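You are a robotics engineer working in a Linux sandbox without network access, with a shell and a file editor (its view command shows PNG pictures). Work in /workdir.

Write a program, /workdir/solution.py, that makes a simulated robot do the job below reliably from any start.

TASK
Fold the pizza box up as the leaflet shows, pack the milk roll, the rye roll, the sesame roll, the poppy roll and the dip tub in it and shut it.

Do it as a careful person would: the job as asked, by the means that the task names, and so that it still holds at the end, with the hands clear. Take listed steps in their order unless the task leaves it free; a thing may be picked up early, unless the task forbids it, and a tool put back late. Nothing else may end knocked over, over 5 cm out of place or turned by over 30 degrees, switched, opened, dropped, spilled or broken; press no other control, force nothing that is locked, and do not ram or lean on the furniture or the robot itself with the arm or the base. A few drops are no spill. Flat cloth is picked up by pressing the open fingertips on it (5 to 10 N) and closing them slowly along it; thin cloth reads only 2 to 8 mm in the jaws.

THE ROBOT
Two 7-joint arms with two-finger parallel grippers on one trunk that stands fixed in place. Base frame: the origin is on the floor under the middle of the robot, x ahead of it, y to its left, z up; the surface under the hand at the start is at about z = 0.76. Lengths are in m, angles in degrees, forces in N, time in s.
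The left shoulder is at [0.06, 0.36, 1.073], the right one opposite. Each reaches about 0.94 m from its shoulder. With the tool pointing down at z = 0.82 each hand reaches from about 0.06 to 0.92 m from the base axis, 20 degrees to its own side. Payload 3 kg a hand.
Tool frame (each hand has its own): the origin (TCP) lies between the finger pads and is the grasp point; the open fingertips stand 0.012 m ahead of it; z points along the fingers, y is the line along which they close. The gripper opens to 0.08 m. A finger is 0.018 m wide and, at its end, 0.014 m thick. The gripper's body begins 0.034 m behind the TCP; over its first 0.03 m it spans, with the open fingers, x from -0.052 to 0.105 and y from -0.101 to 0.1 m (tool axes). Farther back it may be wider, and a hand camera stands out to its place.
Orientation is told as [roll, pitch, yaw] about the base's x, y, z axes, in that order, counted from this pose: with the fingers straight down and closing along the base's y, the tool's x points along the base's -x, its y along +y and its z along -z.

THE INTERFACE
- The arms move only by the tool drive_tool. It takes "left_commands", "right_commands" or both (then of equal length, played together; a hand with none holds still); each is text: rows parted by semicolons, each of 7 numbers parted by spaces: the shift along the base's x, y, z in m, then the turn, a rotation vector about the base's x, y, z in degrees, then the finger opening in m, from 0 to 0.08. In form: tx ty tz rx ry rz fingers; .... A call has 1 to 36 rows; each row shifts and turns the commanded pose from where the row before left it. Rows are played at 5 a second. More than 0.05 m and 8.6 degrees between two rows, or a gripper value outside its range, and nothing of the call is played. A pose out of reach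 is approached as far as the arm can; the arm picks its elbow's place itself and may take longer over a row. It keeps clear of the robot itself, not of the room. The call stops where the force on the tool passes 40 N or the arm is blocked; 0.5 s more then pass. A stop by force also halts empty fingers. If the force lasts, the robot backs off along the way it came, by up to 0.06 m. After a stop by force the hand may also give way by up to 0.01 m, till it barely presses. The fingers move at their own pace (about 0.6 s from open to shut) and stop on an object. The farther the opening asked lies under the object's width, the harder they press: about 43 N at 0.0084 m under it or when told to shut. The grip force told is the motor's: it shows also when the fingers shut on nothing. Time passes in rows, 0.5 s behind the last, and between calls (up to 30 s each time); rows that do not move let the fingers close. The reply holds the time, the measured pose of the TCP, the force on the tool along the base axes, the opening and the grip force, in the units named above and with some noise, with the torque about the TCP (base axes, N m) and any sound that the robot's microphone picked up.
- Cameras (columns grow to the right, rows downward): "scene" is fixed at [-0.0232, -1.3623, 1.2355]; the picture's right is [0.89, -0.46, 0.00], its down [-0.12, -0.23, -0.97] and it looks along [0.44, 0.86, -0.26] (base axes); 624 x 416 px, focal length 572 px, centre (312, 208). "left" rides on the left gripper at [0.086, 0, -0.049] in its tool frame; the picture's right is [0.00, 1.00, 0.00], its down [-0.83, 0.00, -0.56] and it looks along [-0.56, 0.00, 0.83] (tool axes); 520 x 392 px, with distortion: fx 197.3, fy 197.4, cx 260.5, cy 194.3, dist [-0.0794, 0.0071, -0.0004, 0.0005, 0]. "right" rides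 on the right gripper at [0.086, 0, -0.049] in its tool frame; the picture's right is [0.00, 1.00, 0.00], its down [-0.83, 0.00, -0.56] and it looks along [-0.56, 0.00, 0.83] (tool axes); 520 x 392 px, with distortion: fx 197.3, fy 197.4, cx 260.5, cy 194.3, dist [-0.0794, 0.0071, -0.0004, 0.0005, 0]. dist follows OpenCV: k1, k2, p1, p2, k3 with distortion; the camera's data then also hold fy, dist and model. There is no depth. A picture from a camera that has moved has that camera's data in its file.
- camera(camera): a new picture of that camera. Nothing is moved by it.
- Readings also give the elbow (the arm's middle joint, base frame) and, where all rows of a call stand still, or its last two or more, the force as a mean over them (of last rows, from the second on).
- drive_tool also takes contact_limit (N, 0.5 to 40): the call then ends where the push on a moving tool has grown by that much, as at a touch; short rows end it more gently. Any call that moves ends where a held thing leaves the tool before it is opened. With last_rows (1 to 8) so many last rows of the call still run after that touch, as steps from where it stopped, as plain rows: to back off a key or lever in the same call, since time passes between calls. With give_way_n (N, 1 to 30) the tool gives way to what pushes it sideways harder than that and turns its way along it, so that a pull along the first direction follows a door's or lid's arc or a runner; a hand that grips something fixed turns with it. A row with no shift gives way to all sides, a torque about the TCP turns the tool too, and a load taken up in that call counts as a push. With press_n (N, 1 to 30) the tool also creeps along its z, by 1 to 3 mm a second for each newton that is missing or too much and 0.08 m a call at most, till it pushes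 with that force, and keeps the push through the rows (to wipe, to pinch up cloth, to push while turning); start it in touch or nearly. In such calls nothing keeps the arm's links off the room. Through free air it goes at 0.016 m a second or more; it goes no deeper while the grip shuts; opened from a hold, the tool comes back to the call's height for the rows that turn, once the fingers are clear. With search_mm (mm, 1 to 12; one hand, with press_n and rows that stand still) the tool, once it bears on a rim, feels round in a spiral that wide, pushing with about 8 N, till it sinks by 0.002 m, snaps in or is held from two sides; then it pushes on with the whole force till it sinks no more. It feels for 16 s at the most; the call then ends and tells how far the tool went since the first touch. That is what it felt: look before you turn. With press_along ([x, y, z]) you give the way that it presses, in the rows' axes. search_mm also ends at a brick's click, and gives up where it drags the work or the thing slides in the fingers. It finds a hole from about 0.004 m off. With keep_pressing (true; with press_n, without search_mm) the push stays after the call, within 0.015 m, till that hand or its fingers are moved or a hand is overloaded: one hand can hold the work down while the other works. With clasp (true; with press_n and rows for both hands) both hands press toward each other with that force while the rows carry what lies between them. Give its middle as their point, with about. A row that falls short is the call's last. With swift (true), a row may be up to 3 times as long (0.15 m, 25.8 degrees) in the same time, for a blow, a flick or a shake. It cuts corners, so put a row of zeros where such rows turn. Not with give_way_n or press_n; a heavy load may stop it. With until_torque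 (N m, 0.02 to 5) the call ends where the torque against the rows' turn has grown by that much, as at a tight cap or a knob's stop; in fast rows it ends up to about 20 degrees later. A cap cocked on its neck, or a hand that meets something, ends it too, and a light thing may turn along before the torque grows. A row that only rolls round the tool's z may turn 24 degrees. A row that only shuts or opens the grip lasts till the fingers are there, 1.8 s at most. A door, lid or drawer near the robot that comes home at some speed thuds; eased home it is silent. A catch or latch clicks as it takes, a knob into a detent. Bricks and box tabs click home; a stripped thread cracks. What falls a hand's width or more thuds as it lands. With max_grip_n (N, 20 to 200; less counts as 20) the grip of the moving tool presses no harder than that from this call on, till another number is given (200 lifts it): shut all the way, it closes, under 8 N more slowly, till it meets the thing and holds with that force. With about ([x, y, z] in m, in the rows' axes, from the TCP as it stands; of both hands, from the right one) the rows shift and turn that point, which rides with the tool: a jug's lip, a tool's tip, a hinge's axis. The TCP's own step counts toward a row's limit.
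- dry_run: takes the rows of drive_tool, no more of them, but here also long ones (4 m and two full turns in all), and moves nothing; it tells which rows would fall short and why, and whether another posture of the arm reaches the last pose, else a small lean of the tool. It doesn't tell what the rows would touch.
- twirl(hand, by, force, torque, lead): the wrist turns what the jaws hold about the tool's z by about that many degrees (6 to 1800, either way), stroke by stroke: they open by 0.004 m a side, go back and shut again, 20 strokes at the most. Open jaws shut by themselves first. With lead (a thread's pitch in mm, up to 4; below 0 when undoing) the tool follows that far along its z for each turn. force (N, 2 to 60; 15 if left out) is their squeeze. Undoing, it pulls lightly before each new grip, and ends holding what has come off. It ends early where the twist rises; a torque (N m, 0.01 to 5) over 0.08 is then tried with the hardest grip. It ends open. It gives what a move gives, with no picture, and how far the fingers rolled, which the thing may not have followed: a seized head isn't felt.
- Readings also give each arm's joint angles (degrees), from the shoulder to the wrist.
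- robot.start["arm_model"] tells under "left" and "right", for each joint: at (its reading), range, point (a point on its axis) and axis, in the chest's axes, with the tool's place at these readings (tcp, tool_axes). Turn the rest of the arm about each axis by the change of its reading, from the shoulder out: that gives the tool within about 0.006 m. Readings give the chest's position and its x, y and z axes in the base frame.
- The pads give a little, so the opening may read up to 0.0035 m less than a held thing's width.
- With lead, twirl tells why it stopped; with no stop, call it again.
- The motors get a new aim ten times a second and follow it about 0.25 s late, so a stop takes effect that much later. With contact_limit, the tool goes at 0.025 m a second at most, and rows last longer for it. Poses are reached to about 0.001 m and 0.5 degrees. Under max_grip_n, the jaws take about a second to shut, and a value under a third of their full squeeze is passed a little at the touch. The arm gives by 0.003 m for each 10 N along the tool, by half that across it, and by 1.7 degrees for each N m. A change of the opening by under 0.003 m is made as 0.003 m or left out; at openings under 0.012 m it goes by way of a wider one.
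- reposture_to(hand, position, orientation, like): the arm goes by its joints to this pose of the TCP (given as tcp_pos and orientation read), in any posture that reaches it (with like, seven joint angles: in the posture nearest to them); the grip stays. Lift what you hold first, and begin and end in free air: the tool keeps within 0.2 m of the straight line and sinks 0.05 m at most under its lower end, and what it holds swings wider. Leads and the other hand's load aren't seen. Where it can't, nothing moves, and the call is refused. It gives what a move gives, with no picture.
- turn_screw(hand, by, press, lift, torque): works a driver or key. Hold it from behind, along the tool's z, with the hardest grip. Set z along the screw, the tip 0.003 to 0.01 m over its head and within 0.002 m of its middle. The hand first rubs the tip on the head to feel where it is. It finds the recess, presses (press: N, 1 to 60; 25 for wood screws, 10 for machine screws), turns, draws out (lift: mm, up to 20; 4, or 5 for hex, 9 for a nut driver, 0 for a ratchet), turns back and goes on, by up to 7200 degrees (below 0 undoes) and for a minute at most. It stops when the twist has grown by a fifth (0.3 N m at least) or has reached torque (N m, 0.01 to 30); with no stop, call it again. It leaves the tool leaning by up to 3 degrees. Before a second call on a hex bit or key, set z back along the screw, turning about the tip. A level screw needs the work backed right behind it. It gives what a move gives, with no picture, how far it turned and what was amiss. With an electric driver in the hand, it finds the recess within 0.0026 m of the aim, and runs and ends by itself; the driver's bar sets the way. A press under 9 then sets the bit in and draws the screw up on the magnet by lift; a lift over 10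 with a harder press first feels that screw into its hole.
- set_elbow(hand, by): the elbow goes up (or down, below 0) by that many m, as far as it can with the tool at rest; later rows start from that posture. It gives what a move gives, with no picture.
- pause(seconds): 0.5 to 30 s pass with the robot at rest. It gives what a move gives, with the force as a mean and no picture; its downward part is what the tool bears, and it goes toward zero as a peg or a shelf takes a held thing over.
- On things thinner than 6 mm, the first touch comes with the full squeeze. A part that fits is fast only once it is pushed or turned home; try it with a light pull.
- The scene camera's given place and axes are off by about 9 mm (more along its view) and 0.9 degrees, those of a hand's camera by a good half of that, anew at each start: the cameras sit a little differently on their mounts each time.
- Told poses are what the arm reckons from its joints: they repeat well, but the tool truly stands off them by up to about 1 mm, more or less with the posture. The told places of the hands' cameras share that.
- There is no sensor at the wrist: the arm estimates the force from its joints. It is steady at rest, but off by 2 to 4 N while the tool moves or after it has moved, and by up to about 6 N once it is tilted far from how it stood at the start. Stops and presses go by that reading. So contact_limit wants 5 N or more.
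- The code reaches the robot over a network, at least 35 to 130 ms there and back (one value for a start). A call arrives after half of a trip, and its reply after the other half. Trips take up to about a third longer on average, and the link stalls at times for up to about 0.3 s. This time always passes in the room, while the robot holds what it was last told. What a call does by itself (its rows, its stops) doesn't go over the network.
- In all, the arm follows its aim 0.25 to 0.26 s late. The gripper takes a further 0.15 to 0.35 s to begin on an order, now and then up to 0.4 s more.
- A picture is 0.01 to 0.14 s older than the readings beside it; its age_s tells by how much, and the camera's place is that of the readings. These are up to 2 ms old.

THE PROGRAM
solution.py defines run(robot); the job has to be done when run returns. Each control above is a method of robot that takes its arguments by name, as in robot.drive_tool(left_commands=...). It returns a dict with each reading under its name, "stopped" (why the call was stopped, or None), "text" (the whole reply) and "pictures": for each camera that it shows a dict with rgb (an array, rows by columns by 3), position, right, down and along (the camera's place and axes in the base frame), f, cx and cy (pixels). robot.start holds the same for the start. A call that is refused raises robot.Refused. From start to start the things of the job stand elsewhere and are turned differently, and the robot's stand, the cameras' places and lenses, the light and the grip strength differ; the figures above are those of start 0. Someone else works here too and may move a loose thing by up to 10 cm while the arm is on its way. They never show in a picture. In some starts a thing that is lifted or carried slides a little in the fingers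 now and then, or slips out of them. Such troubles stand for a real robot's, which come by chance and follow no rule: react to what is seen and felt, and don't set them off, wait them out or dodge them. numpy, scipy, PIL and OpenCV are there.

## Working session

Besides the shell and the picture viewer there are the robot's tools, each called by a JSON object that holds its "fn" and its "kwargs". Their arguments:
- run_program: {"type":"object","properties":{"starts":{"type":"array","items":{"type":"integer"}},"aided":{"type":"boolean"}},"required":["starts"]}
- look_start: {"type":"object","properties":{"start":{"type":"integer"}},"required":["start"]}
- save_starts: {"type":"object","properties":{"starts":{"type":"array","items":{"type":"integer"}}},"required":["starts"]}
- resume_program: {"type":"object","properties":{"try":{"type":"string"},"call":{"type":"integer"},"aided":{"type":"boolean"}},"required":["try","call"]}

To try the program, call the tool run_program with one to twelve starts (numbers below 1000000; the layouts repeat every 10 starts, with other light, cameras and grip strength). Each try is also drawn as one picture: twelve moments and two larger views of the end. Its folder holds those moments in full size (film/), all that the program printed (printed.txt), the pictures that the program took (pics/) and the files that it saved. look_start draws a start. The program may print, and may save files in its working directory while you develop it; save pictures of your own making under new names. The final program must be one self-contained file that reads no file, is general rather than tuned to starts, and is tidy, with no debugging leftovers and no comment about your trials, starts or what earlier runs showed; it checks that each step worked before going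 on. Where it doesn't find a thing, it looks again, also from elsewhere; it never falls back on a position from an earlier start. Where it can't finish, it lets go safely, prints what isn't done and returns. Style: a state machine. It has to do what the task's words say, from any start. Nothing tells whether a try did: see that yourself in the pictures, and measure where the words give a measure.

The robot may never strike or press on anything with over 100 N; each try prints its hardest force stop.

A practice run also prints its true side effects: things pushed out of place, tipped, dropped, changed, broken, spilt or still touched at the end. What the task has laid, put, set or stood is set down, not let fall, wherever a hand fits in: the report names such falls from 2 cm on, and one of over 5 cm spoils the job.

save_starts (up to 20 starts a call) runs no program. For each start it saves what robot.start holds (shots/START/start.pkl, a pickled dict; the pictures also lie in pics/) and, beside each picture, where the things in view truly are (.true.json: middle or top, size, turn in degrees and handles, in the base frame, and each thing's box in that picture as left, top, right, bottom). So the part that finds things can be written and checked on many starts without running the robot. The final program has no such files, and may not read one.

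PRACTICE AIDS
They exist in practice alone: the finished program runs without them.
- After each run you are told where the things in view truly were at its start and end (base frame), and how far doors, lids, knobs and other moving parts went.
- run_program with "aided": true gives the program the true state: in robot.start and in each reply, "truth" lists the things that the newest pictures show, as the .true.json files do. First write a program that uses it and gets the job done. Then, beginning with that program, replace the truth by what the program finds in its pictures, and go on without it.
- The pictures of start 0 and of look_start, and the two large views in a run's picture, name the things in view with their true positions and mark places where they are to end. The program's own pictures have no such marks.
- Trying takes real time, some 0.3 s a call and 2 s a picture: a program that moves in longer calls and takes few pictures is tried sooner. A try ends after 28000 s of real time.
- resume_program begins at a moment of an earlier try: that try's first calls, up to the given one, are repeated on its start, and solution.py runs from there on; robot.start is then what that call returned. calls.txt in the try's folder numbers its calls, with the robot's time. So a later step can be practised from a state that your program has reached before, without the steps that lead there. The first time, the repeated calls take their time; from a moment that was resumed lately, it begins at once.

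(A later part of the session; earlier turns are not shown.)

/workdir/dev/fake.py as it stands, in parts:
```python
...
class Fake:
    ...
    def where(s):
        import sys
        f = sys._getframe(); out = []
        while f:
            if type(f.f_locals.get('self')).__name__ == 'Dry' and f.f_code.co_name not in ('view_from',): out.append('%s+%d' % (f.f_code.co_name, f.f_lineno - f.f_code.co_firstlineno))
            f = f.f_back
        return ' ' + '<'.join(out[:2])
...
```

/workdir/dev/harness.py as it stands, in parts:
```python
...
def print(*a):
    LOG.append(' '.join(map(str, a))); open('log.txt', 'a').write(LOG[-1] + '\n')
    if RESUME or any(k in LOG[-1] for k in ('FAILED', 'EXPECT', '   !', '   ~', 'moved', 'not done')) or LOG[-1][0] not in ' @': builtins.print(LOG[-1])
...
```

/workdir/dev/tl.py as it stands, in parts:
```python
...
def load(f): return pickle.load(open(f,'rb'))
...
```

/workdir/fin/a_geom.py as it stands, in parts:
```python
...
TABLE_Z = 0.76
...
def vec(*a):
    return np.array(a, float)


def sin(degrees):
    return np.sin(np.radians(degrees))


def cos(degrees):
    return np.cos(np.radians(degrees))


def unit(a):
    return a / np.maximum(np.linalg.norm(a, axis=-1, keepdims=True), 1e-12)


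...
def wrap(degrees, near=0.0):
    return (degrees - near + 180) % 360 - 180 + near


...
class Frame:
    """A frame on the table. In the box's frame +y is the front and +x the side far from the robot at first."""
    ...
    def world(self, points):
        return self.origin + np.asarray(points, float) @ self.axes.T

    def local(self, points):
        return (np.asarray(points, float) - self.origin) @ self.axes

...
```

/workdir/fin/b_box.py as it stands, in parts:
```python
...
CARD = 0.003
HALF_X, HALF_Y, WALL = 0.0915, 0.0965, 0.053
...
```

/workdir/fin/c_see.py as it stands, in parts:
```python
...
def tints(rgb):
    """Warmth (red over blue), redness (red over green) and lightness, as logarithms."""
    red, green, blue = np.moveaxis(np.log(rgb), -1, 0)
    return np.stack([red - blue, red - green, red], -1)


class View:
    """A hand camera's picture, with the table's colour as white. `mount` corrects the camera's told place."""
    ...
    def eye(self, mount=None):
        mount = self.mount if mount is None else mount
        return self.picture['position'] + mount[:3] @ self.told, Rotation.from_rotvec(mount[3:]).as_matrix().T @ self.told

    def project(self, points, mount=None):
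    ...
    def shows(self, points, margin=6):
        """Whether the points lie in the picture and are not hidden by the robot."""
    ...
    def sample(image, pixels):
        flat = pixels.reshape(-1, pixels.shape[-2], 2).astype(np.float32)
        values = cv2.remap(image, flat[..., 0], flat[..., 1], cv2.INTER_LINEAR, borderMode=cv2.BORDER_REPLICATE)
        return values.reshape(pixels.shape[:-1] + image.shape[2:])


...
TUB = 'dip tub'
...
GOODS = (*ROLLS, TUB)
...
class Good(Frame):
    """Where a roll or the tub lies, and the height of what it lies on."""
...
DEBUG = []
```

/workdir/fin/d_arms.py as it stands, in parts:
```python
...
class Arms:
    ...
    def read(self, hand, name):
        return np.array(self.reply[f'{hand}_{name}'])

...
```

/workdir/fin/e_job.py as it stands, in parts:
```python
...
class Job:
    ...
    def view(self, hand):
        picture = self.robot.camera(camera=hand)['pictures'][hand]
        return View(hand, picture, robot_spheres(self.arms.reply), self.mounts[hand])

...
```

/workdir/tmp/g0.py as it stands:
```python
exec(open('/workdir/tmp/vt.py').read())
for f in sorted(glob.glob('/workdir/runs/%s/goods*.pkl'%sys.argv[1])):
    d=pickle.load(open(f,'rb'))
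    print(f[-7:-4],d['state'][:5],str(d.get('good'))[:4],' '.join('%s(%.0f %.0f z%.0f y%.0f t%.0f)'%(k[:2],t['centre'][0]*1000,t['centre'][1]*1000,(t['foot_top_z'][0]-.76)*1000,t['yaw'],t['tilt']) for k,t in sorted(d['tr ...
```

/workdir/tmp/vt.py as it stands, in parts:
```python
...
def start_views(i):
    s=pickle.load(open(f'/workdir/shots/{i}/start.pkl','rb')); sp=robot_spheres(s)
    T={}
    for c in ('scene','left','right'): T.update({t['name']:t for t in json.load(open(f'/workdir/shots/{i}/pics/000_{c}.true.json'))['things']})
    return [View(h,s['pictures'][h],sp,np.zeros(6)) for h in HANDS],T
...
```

View /workdir/start0/pics/000_scene.png

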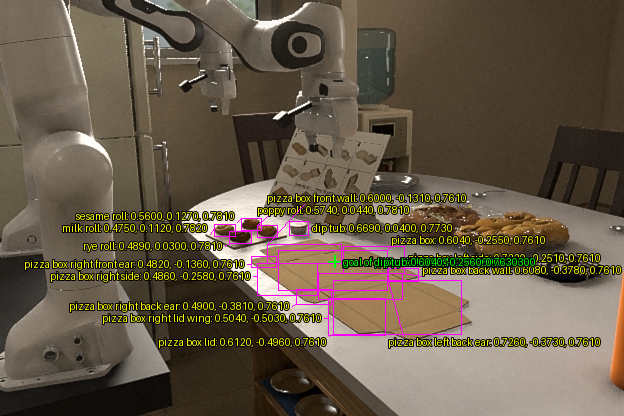

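```bash
cd /workdir && for r in 047_start3 051_start1 051_start2 051_start5 051_start0; do echo $r; python tmp/g0.py $r | cut -c1-200 | head -26; done 2>&1 | head -90
```

```text
047_start3
002 surve None di(671 62 z0 y-99 t0) mi(470 145 z8 y-77 t0) po(572 82 z8 y-2 t0) ry(488 63 z8 y-52 t0) se(554 164 z8 y-27 t0)
261 find_ milk di(671 62 z0 y-99 t0) mi(470 145 z8 y-77 t0) po(572 82 z8 y-2 t0) ry(488 63 z8 y-52 t0) se(554 164 z8 y-27 t0)
263 grasp milk di(671 62 z0 y-99 t0) mi(470 145 z8 y-77 t0) po(572 82 z8 y-2 t0) ry(488 63 z8 y-52 t0) se(554 164 z8 y-27 t0)
266 grasp milk di(671 62 z0 y-99 t0) mi(470 145 z8 y-77 t0) po(572 82 z8 y-2 t0) ry(488 63 z8 y-52 t0) se(554 164 z8 y-27 t0)
279 stow milk di(671 62 z0 y-99 t0) mi(463 -159 z3 y0 t0) po(572 82 z8 y-2 t0) ry(488 63 z8 y-52 t0) se(554 164 z8 y-27 t0)
282 find_ rye  di(671 62 z0 y-99 t0) mi(463 -159 z3 y0 t0) po(572 82 z8 y-2 t0) ry(488 63 z8 y-52 t0) se(554 164 z8 y-27 t0)
284 grasp rye  di(671 62 z0 y-99 t0) mi(463 -159 z3 y0 t0) po(572 82 z8 y-2 t0) ry(488 63 z8 y-52 t0) se(554 164 z8 y-27 t0)
287 grasp rye  di(671 62 z0 y-99 t0) mi(463 -159 z3 y0 t0) po(572 82 z8 y-2 t0) ry(488 63 z8 y-52 t0) se(554 164 z8 y-27 t0)
298 stow rye  di(671 62 z0 y-99 t0) mi(463 -159 z3 y0 t0) po(572 82 z8 y-2 t0) ry(548 -185 z3 y-91 t0) se(554 164 z8 y-27 t0)
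301 find_ sesa di(671 62 z0 y-99 t0) mi(463 -159 z3 y0 t0) po(572 82 z8 y-2 t0) ry(548 -185 z3 y-91 t0) se(554 164 z8 y-27 t0)
303 grasp sesa di(671 62 z0 y-99 t0) mi(463 -159 z3 y0 t0) po(572 82 z8 y-2 t0) ry(548 -185 z3 y-91 t0) se(554 164 z8 y-27 t0)
306 grasp sesa di(671 62 z0 y-99 t0) mi(463 -159 z3 y0 t0) po(572 82 z8 y-2 t0) ry(548 -185 z3 y-91 t0) se(554 164 z8 y-27 t0)
319 stow sesa di(671 62 z0 y-99 t0) mi(463 -159 z3 y0 t0) po(572 82 z8 y-2 t0) ry(548 -185 z3 y-91 t0) se(571 -99 z3 y-1 t0)
322 find_ popp di(671 62 z0 y-99 t0) mi(463 -159 z3 y0 t0) po(572 82 z8 y-2 t0) ry(548 -185 z3 y-91 t0) se(571 -99 z3 y-1 t0)
324 grasp popp di(671 62 z0 y-99 t0) mi(463 -159 z3 y0 t0) po(572 82 z8 y-2 t0) ry(548 -185 z3 y-91 t0) se(571 -99 z3 y-1 t0)
327 grasp popp di(671 62 z0 y-99 t0) mi(463 -159 z3 y0 t0) po(572 82 z8 y-2 t0) ry(548 -185 z3 y-91 t0) se(571 -99 z3 y-1 t0)
338 stow popp di(671 62 z0 y-99 t0) mi(463 -159 z3 y0 t0) po(572 82 z8 y-2 t0) ry(548 -185 z3 y-91 t0) se(571 -99 z3 y-1 t0)
341 find_ popp di(671 62 z0 y-99 t0) mi(463 -159 z3 y0 t0) po(572 82 z8 y-2 t0) ry(548 -185 z3 y-91 t0) se(571 -99 z3 y-1 t0)
343 grasp popp di(671 62 z0 y-99 t0) mi(463 -159 z3 y0 t0) po(572 82 z8 y-2 t0) ry(548 -185 z3 y-91 t0) se(571 -99 z3 y-1 t0)
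346 grasp popp di(671 62 z0 y-99 t0) mi(463 -159 z3 y0 t0) po(572 82 z8 y-2 t0) ry(548 -185 z3 y-91 t0) se(571 -99 z3 y-1 t0)
359 stow popp di(671 62 z0 y-99 t0) mi(463 -159 z3 y0 t0) po(488 -74 z3 y-90 t0) ry(548 -185 z3 y-91 t0) se(571 -99 z3 y-1 t0)
362 find_ dip  di(671 62 z0 y-99 t0) mi(463 -159 z3 y0 t0) po(488 -74 z3 y-90 t0) ry(548 -185 z3 y-91 t0) se(571 -99 z3 y-1 t0)
364 grasp dip  di(671 62 z0 y-99 t0) mi(463 -159 z3 y0 t0) po(488 -74 z3 y-90 t0) ry(548 -185 z3 y-91 t0) se(571 -99 z3 y-1 t0)
367 grasp dip  di(671 62 z0 y-99 t0) mi(463 -159 z3 y0 t0) po(488 -74 z3 y-90 t0) ry(548 -185 z3 y-91 t0) se(571 -99 z3 y-1 t0)
379 stow dip  di(672 64 z0 y-93 t0) mi(463 -159 z3 y0 t0) po(488 -74 z3 y-90 t0) ry(548 -185 z3 y-91 t0) se(571 -99 z3 y-1 t0)
382 find_ dip  di(672 64 z0 y-93 t0) mi(463 -159 z3 y0 t0) po(488 -74 z3 y-90 t0) ry(548 -185 z3 y-91 t0) se(571 -99 z3 y-1 t0)
051_start1
002 surve None di(671 110 z0 y-81 t0) mi(487 222 z8 y-90 t0) po(573 138 z8 y-15 t0) ry(487 138 z8 y-65 t0) se(573 222 z8 y-40 t0)
245 find_ milk di(671 110 z0 y-81 t0) mi(487 222 z8 y-90 t0) po(573 138 z8 y-15 t0) ry(487 138 z8 y-65 t0) se(573 222 z8 y-40 t0)
247 grasp milk di(671 110 z0 y-81 t0) mi(487 222 z8 y-90 t0) po(573 138 z8 y-15 t0) ry(487 138 z8 y-65 t0) se(573 222 z8 y-40 t0)
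250 grasp milk di(671 110 z0 y-81 t0) mi(487 222 z8 y-90 t0) po(573 138 z8 y-15 t0) ry(487 138 z8 y-65 t0) se(573 222 z8 y-40 t0)
264 stow milk di(671 110 z0 y-81 t0) mi(461 -153 z3 y0 t0) po(573 138 z8 y-15 t0) ry(487 138 z8 y-65 t0) se(573 222 z8 y-40 t0)
267 find_ rye  di(671 110 z0 y-81 t0) mi(461 -153 z3 y0 t0) po(573 138 z8 y-15 t0) ry(487 138 z8 y-65 t0) se(573 222 z8 y-40 t0)
269 grasp rye  di(671 110 z0 y-81 t0) mi(461 -153 z3 y0 t0) po(573 138 z8 y-15 t0) ry(487 138 z8 y-65 t0) se(573 222 z8 y-40 t0)
272 grasp rye  di(671 110 z0 y-81 t0) mi(461 -153 z3 y0 t0) po(573 138 z8 y-15 t0) ry(487 138 z8 y-65 t0) se(573 222 z8 y-40 t0)
284 stow rye  di(671 110 z0 y-81 t0) mi(461 -153 z3 y0 t0) po(573 138 z8 y-15 t0) ry(545 -179 z3 y-90 t0) se(573 222 z8 y-40 t0)
287 find_ sesa di(671 110 z0 y-81 t0) mi(461 -153 z3 y0 t0) po(573 138 z8 y-15 t0) ry(545 -179 z3 y-90 t0) se(573 222 z8 y-40 t0)
289 grasp sesa di(671 110 z0 y-81 t0) mi(461 -153 z3 y0 t0) po(573 138 z8 y-15 t0) ry(545 -179 z3 y-90 t0) se(573 222 z8 y-40 t0)
292 grasp sesa di(671 110 z0 y-81 t0) mi(461 -153 z3 y0 t0) po(573 138 z8 y-15 t0) ry(545 -179 z3 y-90 t0) se(573 222 z8 y-40 t0)
309 stow sesa di(671 110 z0 y-81 t0) mi(461 -153 z3 y0 t0) po(573 138 z8 y-15 t0) ry(545 -179 z3 y-90 t0) se(570 -93 z3 y-6 t1)
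312 find_ popp di(671 110 z0 y-81 t0) mi(461 -153 z3 y0 t0) po(573 138 z8 y-15 t0) ry(545 -179 z3 y-90 t0) se(570 -93 z3 y-6 t1)
314 grasp popp di(671 110 z0 y-81 t0) mi(461 -153 z3 y0 t0) po(573 138 z8 y-15 t0) ry(545 -179 z3 y-90 t0) se(570 -93 z3 y-6 t1)
317 grasp popp di(671 110 z0 y-81 t0) mi(461 -153 z3 y0 t0) po(573 138 z8 y-15 t0) ry(545 -179 z3 y-90 t0) se(570 -93 z3 y-6 t1)
331 stow popp di(671 110 z0 y-81 t0) mi(461 -153 z3 y0 t0) po(486 -69 z3 y-90 t0) ry(545 -179 z3 y-90 t0) se(570 -93 z3 y-6 t1)
334 find_ dip  di(671 110 z0 y-81 t0) mi(461 -153 z3 y0 t0) po(486 -69 z3 y-90 t0) ry(545 -179 z3 y-90 t0) se(570 -93 z3 y-6 t1)
336 grasp dip  di(671 110 z0 y-81 t0) mi(461 -153 z3 y0 t0) po(486 -69 z3 y-90 t0) ry(545 -179 z3 y-90 t0) se(570 -93 z3 y-6 t1)
339 grasp dip  di(671 110 z0 y-81 t0) mi(461 -153 z3 y0 t0) po(486 -69 z3 y-90 t0) ry(545 -179 z3 y-90 t0) se(570 -93 z3 y-6 t1)
350 stow dip  di(516 -123 z3 y-86 t0) mi(461 -153 z3 y0 t0) po(486 -69 z3 y-90 t0) ry(545 -179 z3 y-90 t0) se(570 -93 z3 y-6 t1)
051_start2
002 surve None di(621 85 z0 y-82 t0) mi(437 172 z8 y-90 t0) po(523 88 z8 y-15 t0) ry(437 88 z8 y-65 t0) se(523 172 z8 y-40 t0)
250 find_ milk di(621 85 z0 y-82 t0) mi(437 172 z8 y-90 t0) po(523 88 z8 y-15 t0) ry(437 88 z8 y-65 t0) se(523 172 z8 y-40 t0)
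252 grasp milk di(621 85 z0 y-82 t0) mi(437 172 z8 y-90 t0) po(523 88 z8 y-15 t0) ry(437 88 z8 y-65 t0) se(523 172 z8 y-40 t0)
255 grasp milk di(621 85 z0 y-82 t0) mi(437 172 z8 y-90 t0) po(523 88 z8 y-15 t0) ry(437 88 z8 y-65 t0) se(523 172 z8 y-40 t0)
271 stow milk di(621 85 z0 y-82 t0) mi(446 -150 z3 y0 t0) po(523 88 z8 y-15 t0) ry(437 88 z8 y-65 t0) se(523 172 z8 y-40 t0)
274 find_ rye  di(621 85 z0 y-82 t0) mi(446 -150 z3 y0 t0) po(523 88 z8 y-15 t0) ry(437 88 z8 y-65 t0) se(523 172 z8 y-40 t0)
276 grasp rye  di(621 85 z0 y-82 t0) mi(446 -150 z3 y0 t0) po(523 88 z8 y-15 t0) ry(437 88 z8 y-65 t0) se(523 172 z8 y-40 t0)
279 grasp rye  di(621 85 z0 y-82 t0) mi(446 -150 z3 y0 t0) po(523 88 z8 y-15 t0) ry(437 88 z8 y-65 t0) se(523 172 z8 y-40 t0)
292 stow rye  di(621 85 z0 y-82 t0) mi(446 -150 z3 y0 t0) po(523 88 z8 y-15 t0) ry(530 -176 z3 y-90 t0) se(523 172 z8 y-40 t0)
295 find_ sesa di(621 85 z0 y-82 t0) mi(446 -150 z3 y0 t0) po(523 88 z8 y-15 t0) ry(530 -176 z3 y-90 t0) se(523 172 z8 y-40 t0)
297 grasp sesa di(621 85 z0 y-82 t0) mi(446 -150 z3 y0 t0) po(523 88 z8 y-15 t0) ry(530 -176 z3 y-90 t0) se(523 172 z8 y-40 t0)
300 grasp sesa di(621 85 z0 y-82 t0) mi(446 -150 z3 y0 t0) po(523 88 z8 y-15 t0) ry(530 -176 z3 y-90 t0) se(523 172 z8 y-40 t0)
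318 stow sesa di(621 85 z0 y-82 t0) mi(446 -150 z3 y0 t0) po(523 88 z8 y-15 t0) ry(530 -176 z3 y-90 t0) se(555 -91 z3 y0 t0)
321 find_ popp di(621 85 z0 y-82 t0) mi(446 -150 z3 y0 t0) po(523 88 z8 y-15 t0) ry(530 -176 z3 y-90 t0) se(555 -91 z3 y0 t0)
323 grasp popp di(621 85 z0 y-82 t0) mi(446 -150 z3 y0 t0) po(523 88 z8 y-15 t0) ry(530 -176 z3 y-90 t0) se(555 -91 z3 y0 t0)
326 grasp popp di(621 85 z0 y-82 t0) mi(446 -150 z3 y0 t0) po(523 88 z8 y-15 t0) ry(530 -176 z3 y-90 t0) se(555 -91 z3 y0 t0)
341 stow popp di(621 85 z0 y-82 t0) mi(446 -150 z3 y0 t0) po(469 -67 z3 y-90 t0) ry(530 -176 z3 y-90 t0) se(555 -91 z3 y0 t0)
344 find_ dip  di(621 85 z0 y-82 t0) mi(446 -150 z3 y0 t0) po(469 -67 z3 y-90 t0) ry(530 -176 z3 y-90 t0) se(555 -91 z3 y0 t0)
346 grasp dip  di(621 85 z0 y-82 t0) mi(446 -150 z3 y0 t0) po(469 -67 z3 y-90 t0) ry(530 -176 z3 y-90 t0) se(555 -91 z3 y0 t0)
349 grasp dip  di(657 19 z0 y-82 t0) mi(446 -150 z3 y0 t0) po(469 -67 z3 y-90 t0) ry(530 -176 z3 y-90 t0) se(555 -91 z3 y0 t0)
352 grasp dip  di(657 19 z0 y-82 t0) mi(446 -150 z3 y0 t0) po(469 -67 z3 y-90 t0) ry(530 -176 z3 y-90 t0) se(555 -91 z3 y0 t0)
355 grasp dip  di(657 19 z0 y-82 t0) mi(446 -150 z3 y0 t0) po(469 -67 z3 y-90 t0) ry(530 -176 z3 y-90 t0) se(555 -91 z3 y0 t0)
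366 stow dip  di(500 -121 z3 y-87 t0) mi(446 -150 z3 y0 t0) po(469 -67 z3 y-90 t0) ry(530 -176 z3 y-90 t0) se(555 -91 z3 y0 t0)
051_start5
002 surve None di(775 90 z0 y-90 t0) mi(582 175 z8 y-87 t0) po(672 96 z8 y-12 t0) ry(587 92 z8 y-62 t0) se(668 180 z8 y-37 t0)
264 find_ milk di(775 90 z0 y-90 t0) mi(582 175 z8 y-87 t0) po(672 96 z8 y-12 t0) ry(587 92 z8 y-62 t0) se(668 180 z8 y-37 t0)
266 grasp milk di(775 90 z0 y-90 t0) mi(582 175 z8 y-87 t0) po(672 96 z8 y-12 t0) ry(587 92 z8 y-62 t0) se(668 180 z8 y-37 t0)
269 grasp milk di(775 90 z0 y-90 t0) mi(582 175 z8 y-87 t0) po(672 96 z8 y-12 t0) ry(587 92 z8 y-62 t0) se(668 180 z8 y-37 t0)
284 stow milk di(775 90 z0 y-90 t0) mi(558 -152 z3 y0 t0) po(672 96 z8 y-12 t0) ry(587 92 z8 y-62 t0) se(668 180 z8 y-37 t0)
287 find_ rye  di(775 90 z0 y-90 t0) mi(558 -152 z3 y0 t0) po(672 96 z8 y-12 t0) ry(587 92 z8 y-62 t0) se(668 180 z8 y-37 t0)
289 grasp rye  di(775 90 z0 y-90 t0) mi(558 -152 z3 y0 t0) po(672 96 z8 y-12 t0) ry(587 92 z8 y-62 t0) se(668 180 z8 y-37 t0)
292 grasp rye  di(775 90 z0 y-90 t0) mi(558 -152 z3 y0 t0) po(672 96 z8 y-12 t0) ry(587 92 z8 y-62 t0) se(668 180 z8 y-37 t0)
305 stow rye  di(775 90 z0 y-90 t0) mi(558 -152 z3 y0 t0) po(673 96 z8 y-12 t0) ry(638 -182 z3 y-94 t0) se(668 180 z8 y-37 t0)
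308 find_ sesa di(775 90 z0 y-90 t0) mi(558 -152 z3 y0 t0) po(673 96 z8 y-12 t0) ry(638 -182 z3 y-94 t0) se(668 180 z8 y-37 t0)
310 grasp sesa di(775 90 z0 y-90 t0) mi(558 -152 z3 y0 t0) po(673 96 z8 y-12 t0) ry(638 -182 z3 y-94 t0) se(668 180 z8 y-37 t0)
313 grasp sesa di(775 90 z0 y-90 t0) mi(558 -152 z3 y0 t0) po(673 96 z8 y-12 t0) ry(638 -182 z3 y-94 t0) se(595 140 z8 y-36 t0)
316 grasp sesa di(775 90 z0 y-90 t0) mi(558 -152 z3 y0 t0) po(673 96 z8 y-12 t0) ry(638 -182 z3 y-94 t0) se(595 140 z8 y-36 t0)
319 grasp sesa di(775 90 z0 y-90 t0) mi(558 -152 z3 y0 t0) po(673 96 z8 y-12 t0) ry(638 -182 z3 y-94 t0) se(595 140 z8 y-36 t0)
334 stow sesa di(775 90 z0 y-90 t0) mi(558 -152 z3 y0 t0) po(673 96 z8 y-12 t0) ry(638 -182 z3 y-94 t0) se(667 -90 z3 y0 t0)
337 find_ popp di(775 90 z0 y-90 t0) mi(558 -152 z3 y0 t0) po(673 96 z8 y-12 t0) ry(638 -182 z3 y-94 t0) se(667 -90 z3 y0 t0)
```

```bash
cd /workdir && cat > tmp/gv.py <<'E'
exec(open('/workdir/tmp/vt.py').read())
def load_goods(f):
    d=pickle.load(open(f,'rb')); d['V']=View(*d['view']); d['F']=d['box'] and Frame(d['box']['x'],d['box']['y'],d['box']['angle']); return d
def sheet(ims,n=3,name='/workdir/tmp/v.png'):
    ims=list(ims)
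    while len(ims)%n: ims.append(ims[0]*0)
    cv2.imwrite(name,np.vstack([np.hstack(ims[i:i+n]) for i in range(0,len(ims),n)]))
E
python - <<'E'
exec(open('/workdir/tmp/gv.py').read())
sheet([load_goods('/workdir/runs/051_start1/goods%s.pkl'%n)['V'].picture['rgb'][...,::-1] for n in '002 245 247 250 264 292 331 339 350'.split()])
E
```

```text
(no output)
```

View /workdir/tmp/v.png

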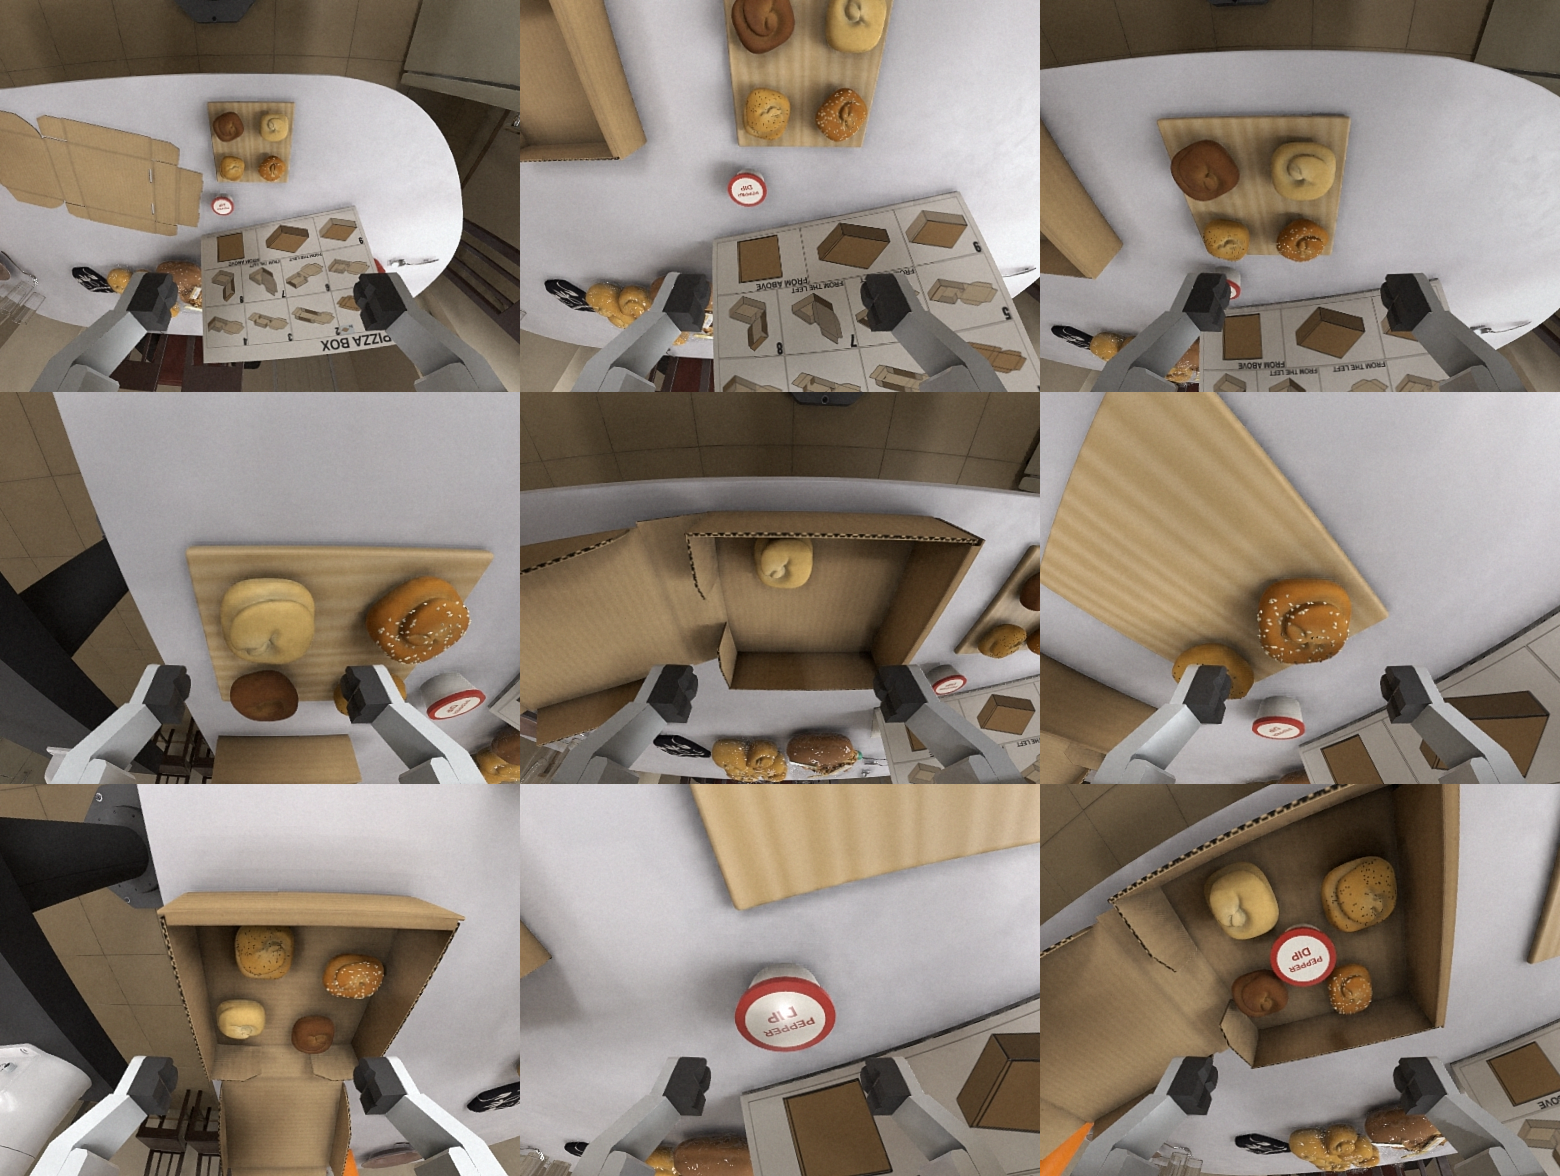

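```bash
cd /workdir && cat > tmp/g1.py <<'E'
exec(open('/workdir/tmp/gv.py').read())
from collections import defaultdict
S=defaultdict(list)
def add(v,T,tag):
    for k,t in T.items():
        if k not in GOODS: continue
        c=np.array(t['centre']); fl=t['foot_top_z'][0]-.76
        pts=np.array([(c[0]+r*cos(a),c[1]+r*sin(a),.76+fl+.022) for r in (.006,.012,.017) for a in range(0,360,20)])
        ring=np.array([(c[0]+r*cos(a),c[1]+r*sin(a),.76+fl+.012) for r in (.03,) for a in range(0,360,20)])
        if not v.shows(ring).all() or np.linalg.norm(v.eye()[0]-c)>0.42: continue
        if abs(fl-.003)<.002 and tag!='stow': continue
        col=tints(v.sample(v.rgb,v.project(pts)[None]))[0]
        S[k,'box' if abs(fl-.003)<.002 else 'out'].append(np.r_[np.median(col,0),col[:,2].std()])
for f in sorted(glob.glob('/workdir/runs/0*/goods*.pkl')):
    d=load_goods(f)
    if 'state' in d: add(d['V'],d['true'],d['state'])
for i in range(20):
    V,T=start_views(i); add(V[0],T,'')
for k in sorted(S):
    a=np.array(S[k]); print(k,len(a),np.round(np.percentile(a,[0,10,50,90,100],0).T,2).tolist())
print({k:(t['size'],t['foot_top_z']) for k,t in T.items() if k in GOODS}); print([ (k,np.round(t['centre'],2).tolist()) for k,t in T.items() if 'pizza' not in k])
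E
python tmp/g1.py; python - <<'E'
exec(open('/workdir/tmp/gv.py').read())
for i in range(10):
    V,T=start_views(i); print(i,[(k[:2],np.round(np.array(t['size'])*1000).astype(int).tolist()) for k,t in sorted(T.items()) if k in GOODS])
E
```

```text
('dip tub', 'box') 4 [[0.07, 0.07, 0.07, 0.09, 0.1], [0.01, 0.02, 0.02, 0.03, 0.03], [0.07, 0.1, 0.18, 0.29, 0.34], [0.09, 0.09, 0.11, 0.12, 0.12]]
('dip tub', 'out') 59 [[0.03, 0.11, 0.15, 0.18, 0.24], [0.02, 0.04, 0.08, 0.1, 0.14], [-0.1, -0.0, 0.07, 0.16, 0.23], [0.06, 0.07, 0.1, 0.15, 0.22]]
('milk roll', 'box') 18 [[0.49, 0.59, 0.65, 0.68, 0.69], [0.1, 0.14, 0.16, 0.17, 0.18], [-0.13, -0.08, -0.02, 0.12, 0.22], [0.09, 0.1, 0.14, 0.15, 0.16]]
('milk roll', 'out') 25 [[0.56, 0.63, 0.67, 0.7, 0.72], [0.16, 0.16, 0.17, 0.19, 0.22], [-0.35, -0.25, -0.13, 0.01, 0.03], [0.06, 0.08, 0.11, 0.16, 0.19]]
('poppy roll', 'box') 9 [[0.94, 0.94, 0.97, 1.02, 1.05], [0.28, 0.28, 0.29, 0.31, 0.31], [-0.38, -0.37, -0.28, -0.09, -0.07], [0.12, 0.14, 0.16, 0.17, 0.17]]
('poppy roll', 'out') 56 [[0.75, 0.9, 0.96, 1.0, 1.05], [0.19, 0.25, 0.27, 0.3, 0.32], [-0.53, -0.31, -0.22, -0.13, -0.04], [0.05, 0.07, 0.1, 0.14, 0.17]]
('rye roll', 'box') 16 [[0.82, 0.9, 0.93, 0.97, 1.0], [0.38, 0.38, 0.4, 0.41, 0.42], [-0.75, -0.75, -0.64, -0.53, -0.44], [0.07, 0.09, 0.1, 0.14, 0.15]]
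('rye roll', 'out') 31 [[0.74, 0.9, 0.95, 0.98, 1.04], [0.34, 0.38, 0.4, 0.42, 0.44], [-0.98, -0.84, -0.72, -0.64, -0.56], [0.06, 0.08, 0.12, 0.15, 0.23]]
('sesame roll', 'box') 14 [[0.93, 0.96, 1.01, 1.06, 1.07], [0.33, 0.34, 0.35, 0.37, 0.38], [-0.35, -0.31, -0.24, -0.15, -0.11], [0.09, 0.09, 0.1, 0.13, 0.13]]
('sesame roll', 'out') 50 [[0.91, 0.98, 1.06, 1.09, 1.14], [0.32, 0.34, 0.37, 0.38, 0.41], [-0.39, -0.38, -0.3, -0.21, -0.09], [0.07, 0.08, 0.12, 0.18, 0.21]]
{'milk roll': ([0.054, 0.05, 0.027], [0.768, 0.795]), 'rye roll': ([0.054, 0.05, 0.027], [0.768, 0.795]), 'sesame roll': ([0.054, 0.05, 0.026], [0.768, 0.794]), 'poppy roll': ([0.054, 0.05, 0.027], [0.768, 0.795]), 'dip tub': ([0.053, 0.053, 0.026], [0.76, 0.786])}
[('milk roll', [0.58, 0.2, 0.78]), ('rye roll', [0.58, 0.12, 0.78]), ('sesame roll', [0.67, 0.2, 0.78]), ('poppy roll', [0.67, 0.12, 0.78]), ('dip tub', [0.77, 0.13, 0.77]), ('bread board', [0.63, 0.16, 0.76])]
0 [('di', [53, 53, 26]), ('mi', [54, 50, 27]), ('po', [54, 50, 27]), ('ry', [54, 50, 27]), ('se', [54, 50, 26])]
1 [('di', [53, 53, 26]), ('mi', [54, 50, 27]), ('po', [54, 50, 27]), ('ry', [54, 50, 27]), ('se', [54, 50, 26])]
2 [('di', [53, 53, 26]), ('mi', [54, 50, 27]), ('po', [54, 50, 27]), ('ry', [54, 50, 27]), ('se', [54, 50, 26])]
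3 [('di', [53, 53, 26]), ('mi', [54, 50, 27]), ('po', [54, 50, 27]), ('ry', [54, 50, 27]), ('se', [54, 50, 26])]
4 [('di', [53, 53, 26]), ('mi', [54, 50, 27]), ('po', [54, 50, 27]), ('ry', [54, 50, 27]), ('se', [54, 50, 26])]
5 [('di', [53, 53, 26]), ('mi', [54, 50, 27]), ('po', [54, 50, 27]), ('ry', [54, 50, 27]), ('se', [54, 50, 26])]
6 [('di', [53, 53, 26]), ('mi', [54, 50, 27]), ('po', [54, 50, 27]), ('ry', [54, 50, 27]), ('se', [54, 50, 26])]
7 [('di', [53, 53, 26]), ('mi', [54, 50, 27]), ('po', [54, 50, 27]), ('ry', [54, 50, 27]), ('se', [54, 50, 26])]
8 [('di', [53, 53, 26]), ('mi', [54, 50, 27]), ('po', [54, 50, 27]), ('ry', [54, 50, 27]), ('se', [54, 50, 26])]
9 [('di', [53, 53, 26]), ('mi', [54, 50, 27]), ('po', [54, 50, 27]), ('ry', [54, 50, 27]), ('se', [54, 50, 26])]
```

```bash
cd /workdir && cat > tmp/g2.py <<'E'
exec(open('/workdir/tmp/gv.py').read())
def cloud(a=.027,b=.025,n=2.8,m=2.5,mid=.011,top=.025):
    t,p=np.meshgrid(np.arange(0,360,5.),np.arange(-80,81,8.))
    rho=(np.abs(cos(t))**n+np.abs(sin(t))**n)**(-1/n); k=(np.abs(cos(p))**m+np.abs(sin(p))**m)**(-1/m)
    z=k*sin(p); return np.stack([a*rho*cos(t)*k*cos(p),b*rho*sin(t)*k*cos(p),mid+z*np.where(z>0,top-mid,mid)],-1).reshape(-1,3)
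def outline(v,g,pts,N=48):
    P=g.world(pts+(0,0,g.floor)); eye=v.eye()[0]; ax=unit(g.world((0,0,g.floor+.012))-eye); a=unit(np.cross(ax,(0.3,1,0))); b=np.cross(ax,a)
    D=np.outer(cos(np.arange(N)*360/N),a)+np.outer(sin(np.arange(N)*360/N),b)
    R=(P-eye)/((P-eye)@ax)[:,None]; return P[(R@D.T).argmax(0)],D
data=[]
for f in sorted(glob.glob('/workdir/runs/0[45]*/goods*.pkl')):
    d=load_goods(f)
    if d.get('state') in('grasp','stow'):
        k=d['good']; t=d['true'].get(k)
        if t: data.append((f,d['V'],k,Good(*t['centre'][:2],t['yaw'],round(t['foot_top_z'][0]-.76,4))))
if __name__=='__main__':
    ims=[]
    for f,v,k,g in data:
        if k!=TUB and v.eye()[0][2]<.89 and len(ims)<18:
            P,D=outline(v,g,cloud()); c=v.project(g.world((0,0,.02))).astype(int); K=2
            im=cv2.resize(v.picture['rgb'][...,::-1],None,fx=K,fy=K,interpolation=cv2.INTER_CUBIC).copy()
            for p in v.project(P): cv2.circle(im,tuple(np.round((p+.5)*K-.5).astype(int)),1,(255,0,0),-1)
            ims.append(im[K*(c[1]-65):K*(c[1]+65),K*(c[0]-65):K*(c[0]+65)])
    sheet(ims,6)
E
python tmp/g2.py
```

```text
(no output)
```

View /workdir/tmp/v.png

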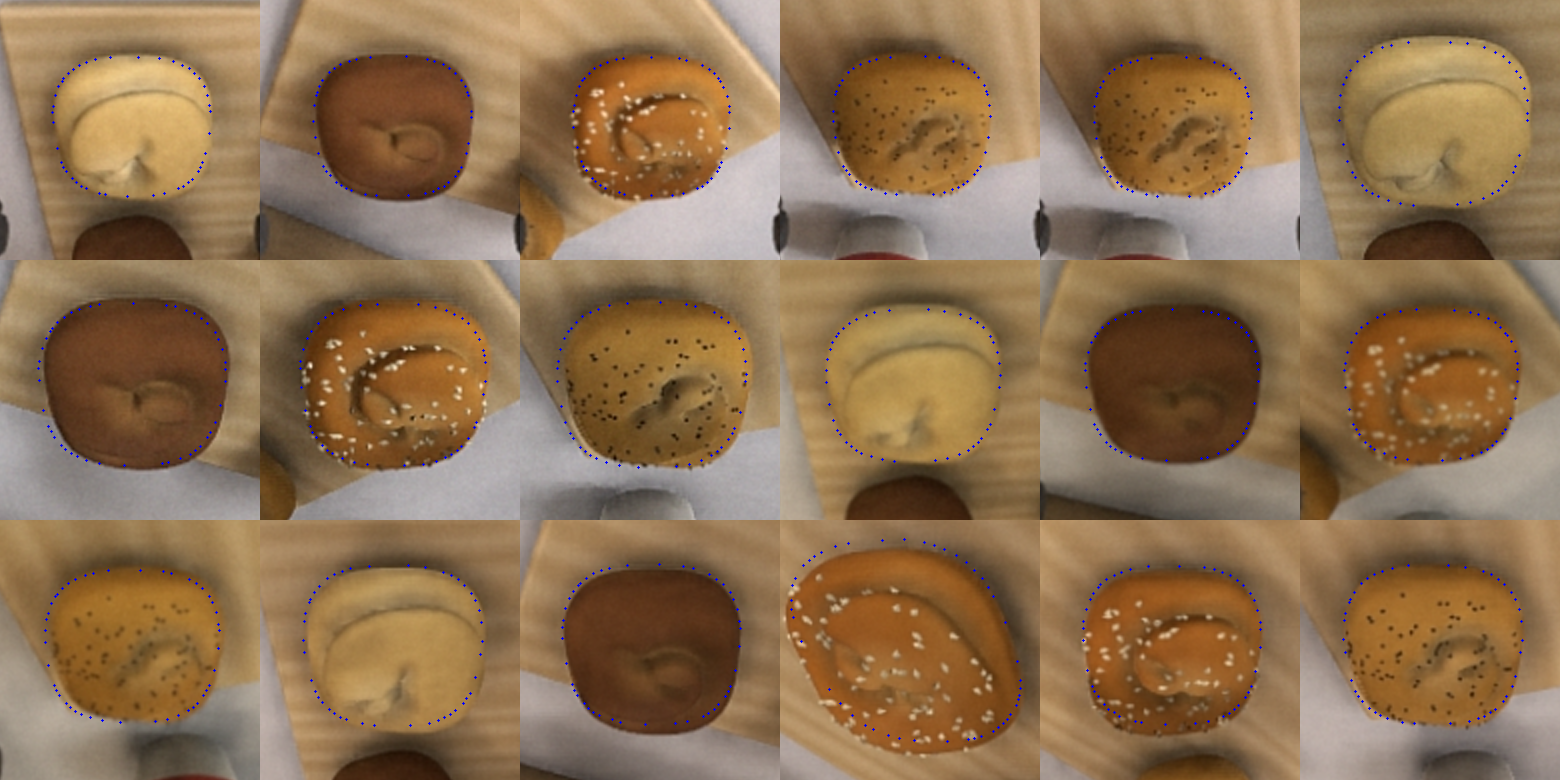

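```bash
cd /workdir && cat > tmp/newgoods.py <<'E'
TUB = 'dip tub'
COLOURS = {'milk roll': (0.66, 0.17, -0.1), 'rye roll': (0.95, 0.4, -0.7), 'sesame roll': (1.04, 0.36, -0.28),
           'poppy roll': (0.96, 0.27, -0.23), TUB: (0.12, 0.06, 0.1)}
GOODS = tuple(COLOURS)
BOARD, PIXEL = 0.008, 0.002
CONTRAST = np.float32((1, 2.5, 1))


class Good(Frame):
    """Where a roll or the tub lies, and the height of what it lies on."""

    def __init__(self, x, y, angle, floor):
        super().__init__(x, y, angle)
        self.floor = floor


def surface_of(name):
    """Points on a roll (a cushion with rounded corners) or on the tub's rim."""
    round_, up = np.meshgrid(np.arange(0, 360, 6), np.arange(-80, 81, 10))
    if name == TUB:
        return np.stack([SH[5] * cos(round_), SH[5] * sin(round_), SH[6] + 0.001 * sin(up)], -1).reshape(-1, 3)
    wide, tall = ((np.abs(cos(angle)) ** power + np.abs(sin(angle)) ** power) ** (-1 / power)
                  for angle, power in ((round_, SH[1]), (up, SH[2])))
    radius = SH[0] * wide * tall * cos(up)
    return np.stack([radius * cos(round_), radius * sin(round_), SH[3] + SH[4] * tall * sin(up)], -1).reshape(-1, 3)


def fit_good(view, name, good):
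    """The place near a guess where the good's outline follows edges in the view best, and the share that does."""
    eye, image = view.eye()[0], cv2.GaussianBlur(tints(view.rgb), (0, 0), 0.8) * CONTRAST
    ray = unit(good.world((0, 0, 0.015)) - eye)
    across, turns = unit(np.cross(ray, (1, 0, 0))), np.arange(0, 360, 7.5)
    out, surface = np.outer(cos(turns), across) + np.outer(sin(turns), np.cross(ray, across)), surface_of(name)
    for step, blur, swings in ((0.0018, 0.0016, np.arange(0, 90, 15)), (0.0005, 0.0008, np.arange(-12, 13, 4))):
        grid = step * np.arange(-4, 5)
        shifts, best = np.stack(np.meshgrid(grid, grid, [0]), -1).reshape(-1, 1, 3), (-1, None, 0)
        for angle in good.angle + (swings if name != TUB else vec(0)):
            points = Frame(good.x, good.y, angle).world(surface + (0, 0, good.floor))
            rim = points[((points - eye) @ out.T / ((points - eye) @ ray)[:, None]).argmax(0)]
            inner, outer = (view.sample(image, view.project(rim + shifts + side * blur * out)) for side in (-1, 1))
            edges = np.linalg.norm(inner - outer, axis=-1) * view.shows(rim, 2)
            scores = np.tanh(edges / CAP).mean(1)
            i = scores.argmax()
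            if scores[i] > best[0]:
                best = scores[i], Good(*(good.origin + shifts[i, 0])[:2], angle, good.floor), (edges[i] > MINE).mean()
        good = best[1]
    return good, best[0]


def guess_good(view, name, low, high):
    """The likeliest places of a good between two corners: round patches of its colour that stand out all round."""
    points = np.stack(np.meshgrid(*(np.arange(a - 0.034, b + 0.034, PIXEL) for a, b in zip(low, high)), TABLE_Z + 0.024), -1)[:, :, 0]
    plan = cv2.medianBlur(tints(view.sample(view.rgb, view.project(points))), 3)

    def around(image, radius):
        shifts = (np.float32([[1, 0, radius / PIXEL * cos(a)], [0, 1, radius / PIXEL * sin(a)]]) for a in range(0, 360, 20))
        return np.array([cv2.warpAffine(image, shift, image.shape[1::-1]) for shift in shifts])

    if name == TUB:
        rim = np.minimum(*(around(plan[..., 1], 0.024) - around(plan[..., 1], radius) for radius in (0.015, 0.034))) * 2.5
    else:
        rim = np.linalg.norm((around(plan, 0.02) - around(plan, 0.034)) * CONTRAST, axis=-1)
    body = np.mean([around(plan, radius).mean(0) for radius in (0.007, 0.015)], 0)
    misfits = {other: np.linalg.norm((body - colour) / (0.1, 0.04, 0.2), axis=-1) for other, colour in COLOURS.items()}
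    merit = np.tanh(rim / 0.2).mean(0) - 0.05 * misfits[name]
    merit *= (misfits[name] < 4) & (misfits[name] <= np.min(list(misfits.values()), 0))
    merit *= around(view.shows(points, 2).astype(np.float32), 0.024).mean(0) > 0.8
    peaks = (merit > 0.3) & (merit >= cv2.dilate(merit, np.ones((11, 11))))
    peaks &= (points[..., :2] >= low).all(-1) & (points[..., :2] <= high).all(-1)
    return points[peaks][np.argsort(-merit[peaks])[:3], :2]


def floor_under(view, x, y, box):
    """The height of what a good lies on: the box's base, the board or the table."""
    if (np.abs(box.local((x, y, 0))[:2]) < (HALF_X, HALF_Y)).all():
        return CARD
    ring = np.array([(x + 0.036 * cos(a), y + 0.036 * sin(a), TABLE_Z + 0.015) for a in range(0, 360, 10)])
    return BOARD if np.median(tints(view.sample(view.rgb, view.project(ring)[None]))[..., 0]) > 0.3 else 0.0


def find_good(view, name, low, high, box):
    """Where a view shows a good between two corners, or None."""
    fits = [fit_good(view, name, Good(x, y, 0, floor_under(view, x, y, box))) for x, y in guess_good(view, name, low, high)]
    DEBUG[:] = fits
    good, score = max(fits, key=lambda fit: fit[1], default=(None, 0))
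    return good if score > 0.0 else None

SH=[0.0252,3.0,2.5,0.012,0.013,0.0265,0.025]; CAP=0.2; MINE=0.05
E
cat > tmp/g3.py <<'E'
exec(open('/workdir/tmp/g2.py').read().split('if __name__')[0]); exec(open('/workdir/tmp/newgoods.py').read())
def ev(tub):
    E=[]
    for f,v,k,g in data:
        if (k==TUB)!=tub or not v.shows(g.world([(0,0,.02)]))[0] or np.linalg.norm(v.eye()[0]-g.origin)>.25: continue
        r,s=fit_good(v,k,Good(g.x+.002,g.y-.002,0,g.floor)); t=unit((g.origin-v.eye()[0])*(1,1,0)); e=(r.origin-g.origin)*1000
        E.append((e@t,np.cross(t,e)[2],wrap(4*(r.angle-g.angle))/4,s))
    E=np.array(E); print(np.round(SH,4),len(E),'mean',np.round(E.mean(0),3),'sd',np.round(E.std(0),2),'max',np.round(np.abs(E).max(0),1),'min s',round(E[:,3].min(),2))
t=time.time(); ev(False); print(time.time()-t)
for i,vals in ((0,(.0245,.026,.0267)),(1,(2.6,3.5)),(2,(2.1,3.)),(3,(.010,.014)),(4,(.012,.014))):
    old=SH[i]
    for SH[i] in vals: ev(False)
    SH[i]=old
for SH[5] in (.0255,.0265,.0275):
    for SH[6] in (.023,.025): ev(True)
E
python tmp/g3.py
```

```text
[0.0252 3.     2.5    0.012  0.013  0.0265 0.025 ] 52 mean [-0.369  0.494 -0.212  0.861] sd [0.98 0.84 4.44 0.11] max [ 2.1  2.5 17.   1. ] min s 0.59
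0.6558825969696045
[0.0245 3.     2.5    0.012  0.013  0.0265 0.025 ] 52 mean [-0.737  0.836  0.077  0.824] sd [1.62 0.98 7.55 0.11] max [ 3.6  3.6 21.   1. ] min s 0.56
[0.026  3.     2.5    0.012  0.013  0.0265 0.025 ] 52 mean [0.112 0.457 0.192 0.846] sd [0.88 0.79 4.27 0.11] max [ 2.1  2.1 24.   1. ] min s 0.53
[0.0267 3.     2.5    0.012  0.013  0.0265 0.025 ] 52 mean [0.394 0.144 1.269 0.768] sd [1.02 1.57 7.69 0.1 ] max [ 2.9  7.4 40.   1. ] min s 0.5
[0.0252 2.6    2.5    0.012  0.013  0.0265 0.025 ] 52 mean [-0.686  0.726 -0.538  0.82 ] sd [1.51 0.95 6.86 0.1 ] max [ 3.6  4.1 26.   0.9] min s 0.56
[0.0252 3.5    2.5    0.012  0.013  0.0265 0.025 ] 52 mean [0.037 0.452 0.327 0.868] sd [0.93 0.93 3.75 0.11] max [ 2.5  3.5 16.   1. ] min s 0.55
[0.0252 3.     2.1    0.012  0.013  0.0265 0.025 ] 52 mean [-0.297  0.618 -0.558  0.831] sd [1.68 1.01 6.74 0.11] max [ 6.8  4.5 25.   0.9] min s 0.56
[0.0252 3.     3.     0.012  0.013  0.0265 0.025 ] 52 mean [-0.278  0.521  0.     0.877] sd [1.05 0.83 4.59 0.11] max [ 2.   2.2 21.   1. ] min s 0.54
[0.0252 3.     2.5    0.01   0.013  0.0265 0.025 ] 52 mean [ 0.723  0.642 -1.442  0.837] sd [1.26 0.86 7.8  0.11] max [ 4.7  2.5 39.   1. ] min s 0.56
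[0.0252 3.     2.5    0.014  0.013  0.0265 0.025 ] 52 mean [-1.437  0.497  0.096  0.866] sd [1.08 0.74 4.59 0.11] max [ 3.4  2.  21.   1. ] min s 0.55
[0.0252 3.     2.5    0.012  0.012  0.0265 0.025 ] 52 mean [-0.329  0.568 -0.231  0.85 ] sd [1.11 0.85 7.64 0.11] max [ 2.8  2.5 40.   1. ] min s 0.6
[0.0252 3.     2.5    0.012  0.014  0.0265 0.025 ] 52 mean [-0.378  0.512 -0.404  0.872] sd [1.04 0.82 3.95 0.11] max [ 2.   2.2 13.   1. ] min s 0.57
[0.0252 3.     2.5    0.012  0.013  0.0255 0.023 ] 15 mean [ 0.346 -0.192 -0.8    0.972] sd [1.97 1.23 6.52 0.03] max [3.8 2.9 9.  1. ] min s 0.92
[0.0252 3.     2.5    0.012  0.013  0.0255 0.025 ] 15 mean [-0.906  0.462 -0.8    0.994] sd [1.19 0.82 6.52 0.01] max [4.1 2.5 9.  1. ] min s 0.96
[0.0252 3.     2.5    0.012  0.013  0.0265 0.023 ] 15 mean [ 0.758  0.577 -0.8    0.999] sd [0.59 0.73 6.52 0.  ] max [2.  1.9 9.  1. ] min s 1.0
[0.0252 3.     2.5    0.012  0.013  0.0265 0.025 ] 15 mean [-0.64  0.76 -0.8   1.  ] sd [0.7  0.88 6.52 0.  ] max [1.9 2.3 9.  1. ] min s 1.0
[0.0252 3.     2.5    0.012  0.013  0.0275 0.023 ] 15 mean [ 0.867  0.517 -0.8    1.   ] sd [0.66 0.86 6.52 0.  ] max [2.5 2.  9.  1. ] min s 1.0
[0.0252 3.     2.5    0.012  0.013  0.0275 0.025 ] 15 mean [-0.574  0.532 -0.8    0.997] sd [0.55 0.83 6.52 0.  ] max [1.1 2.1 9.  1. ] min s 0.98
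```

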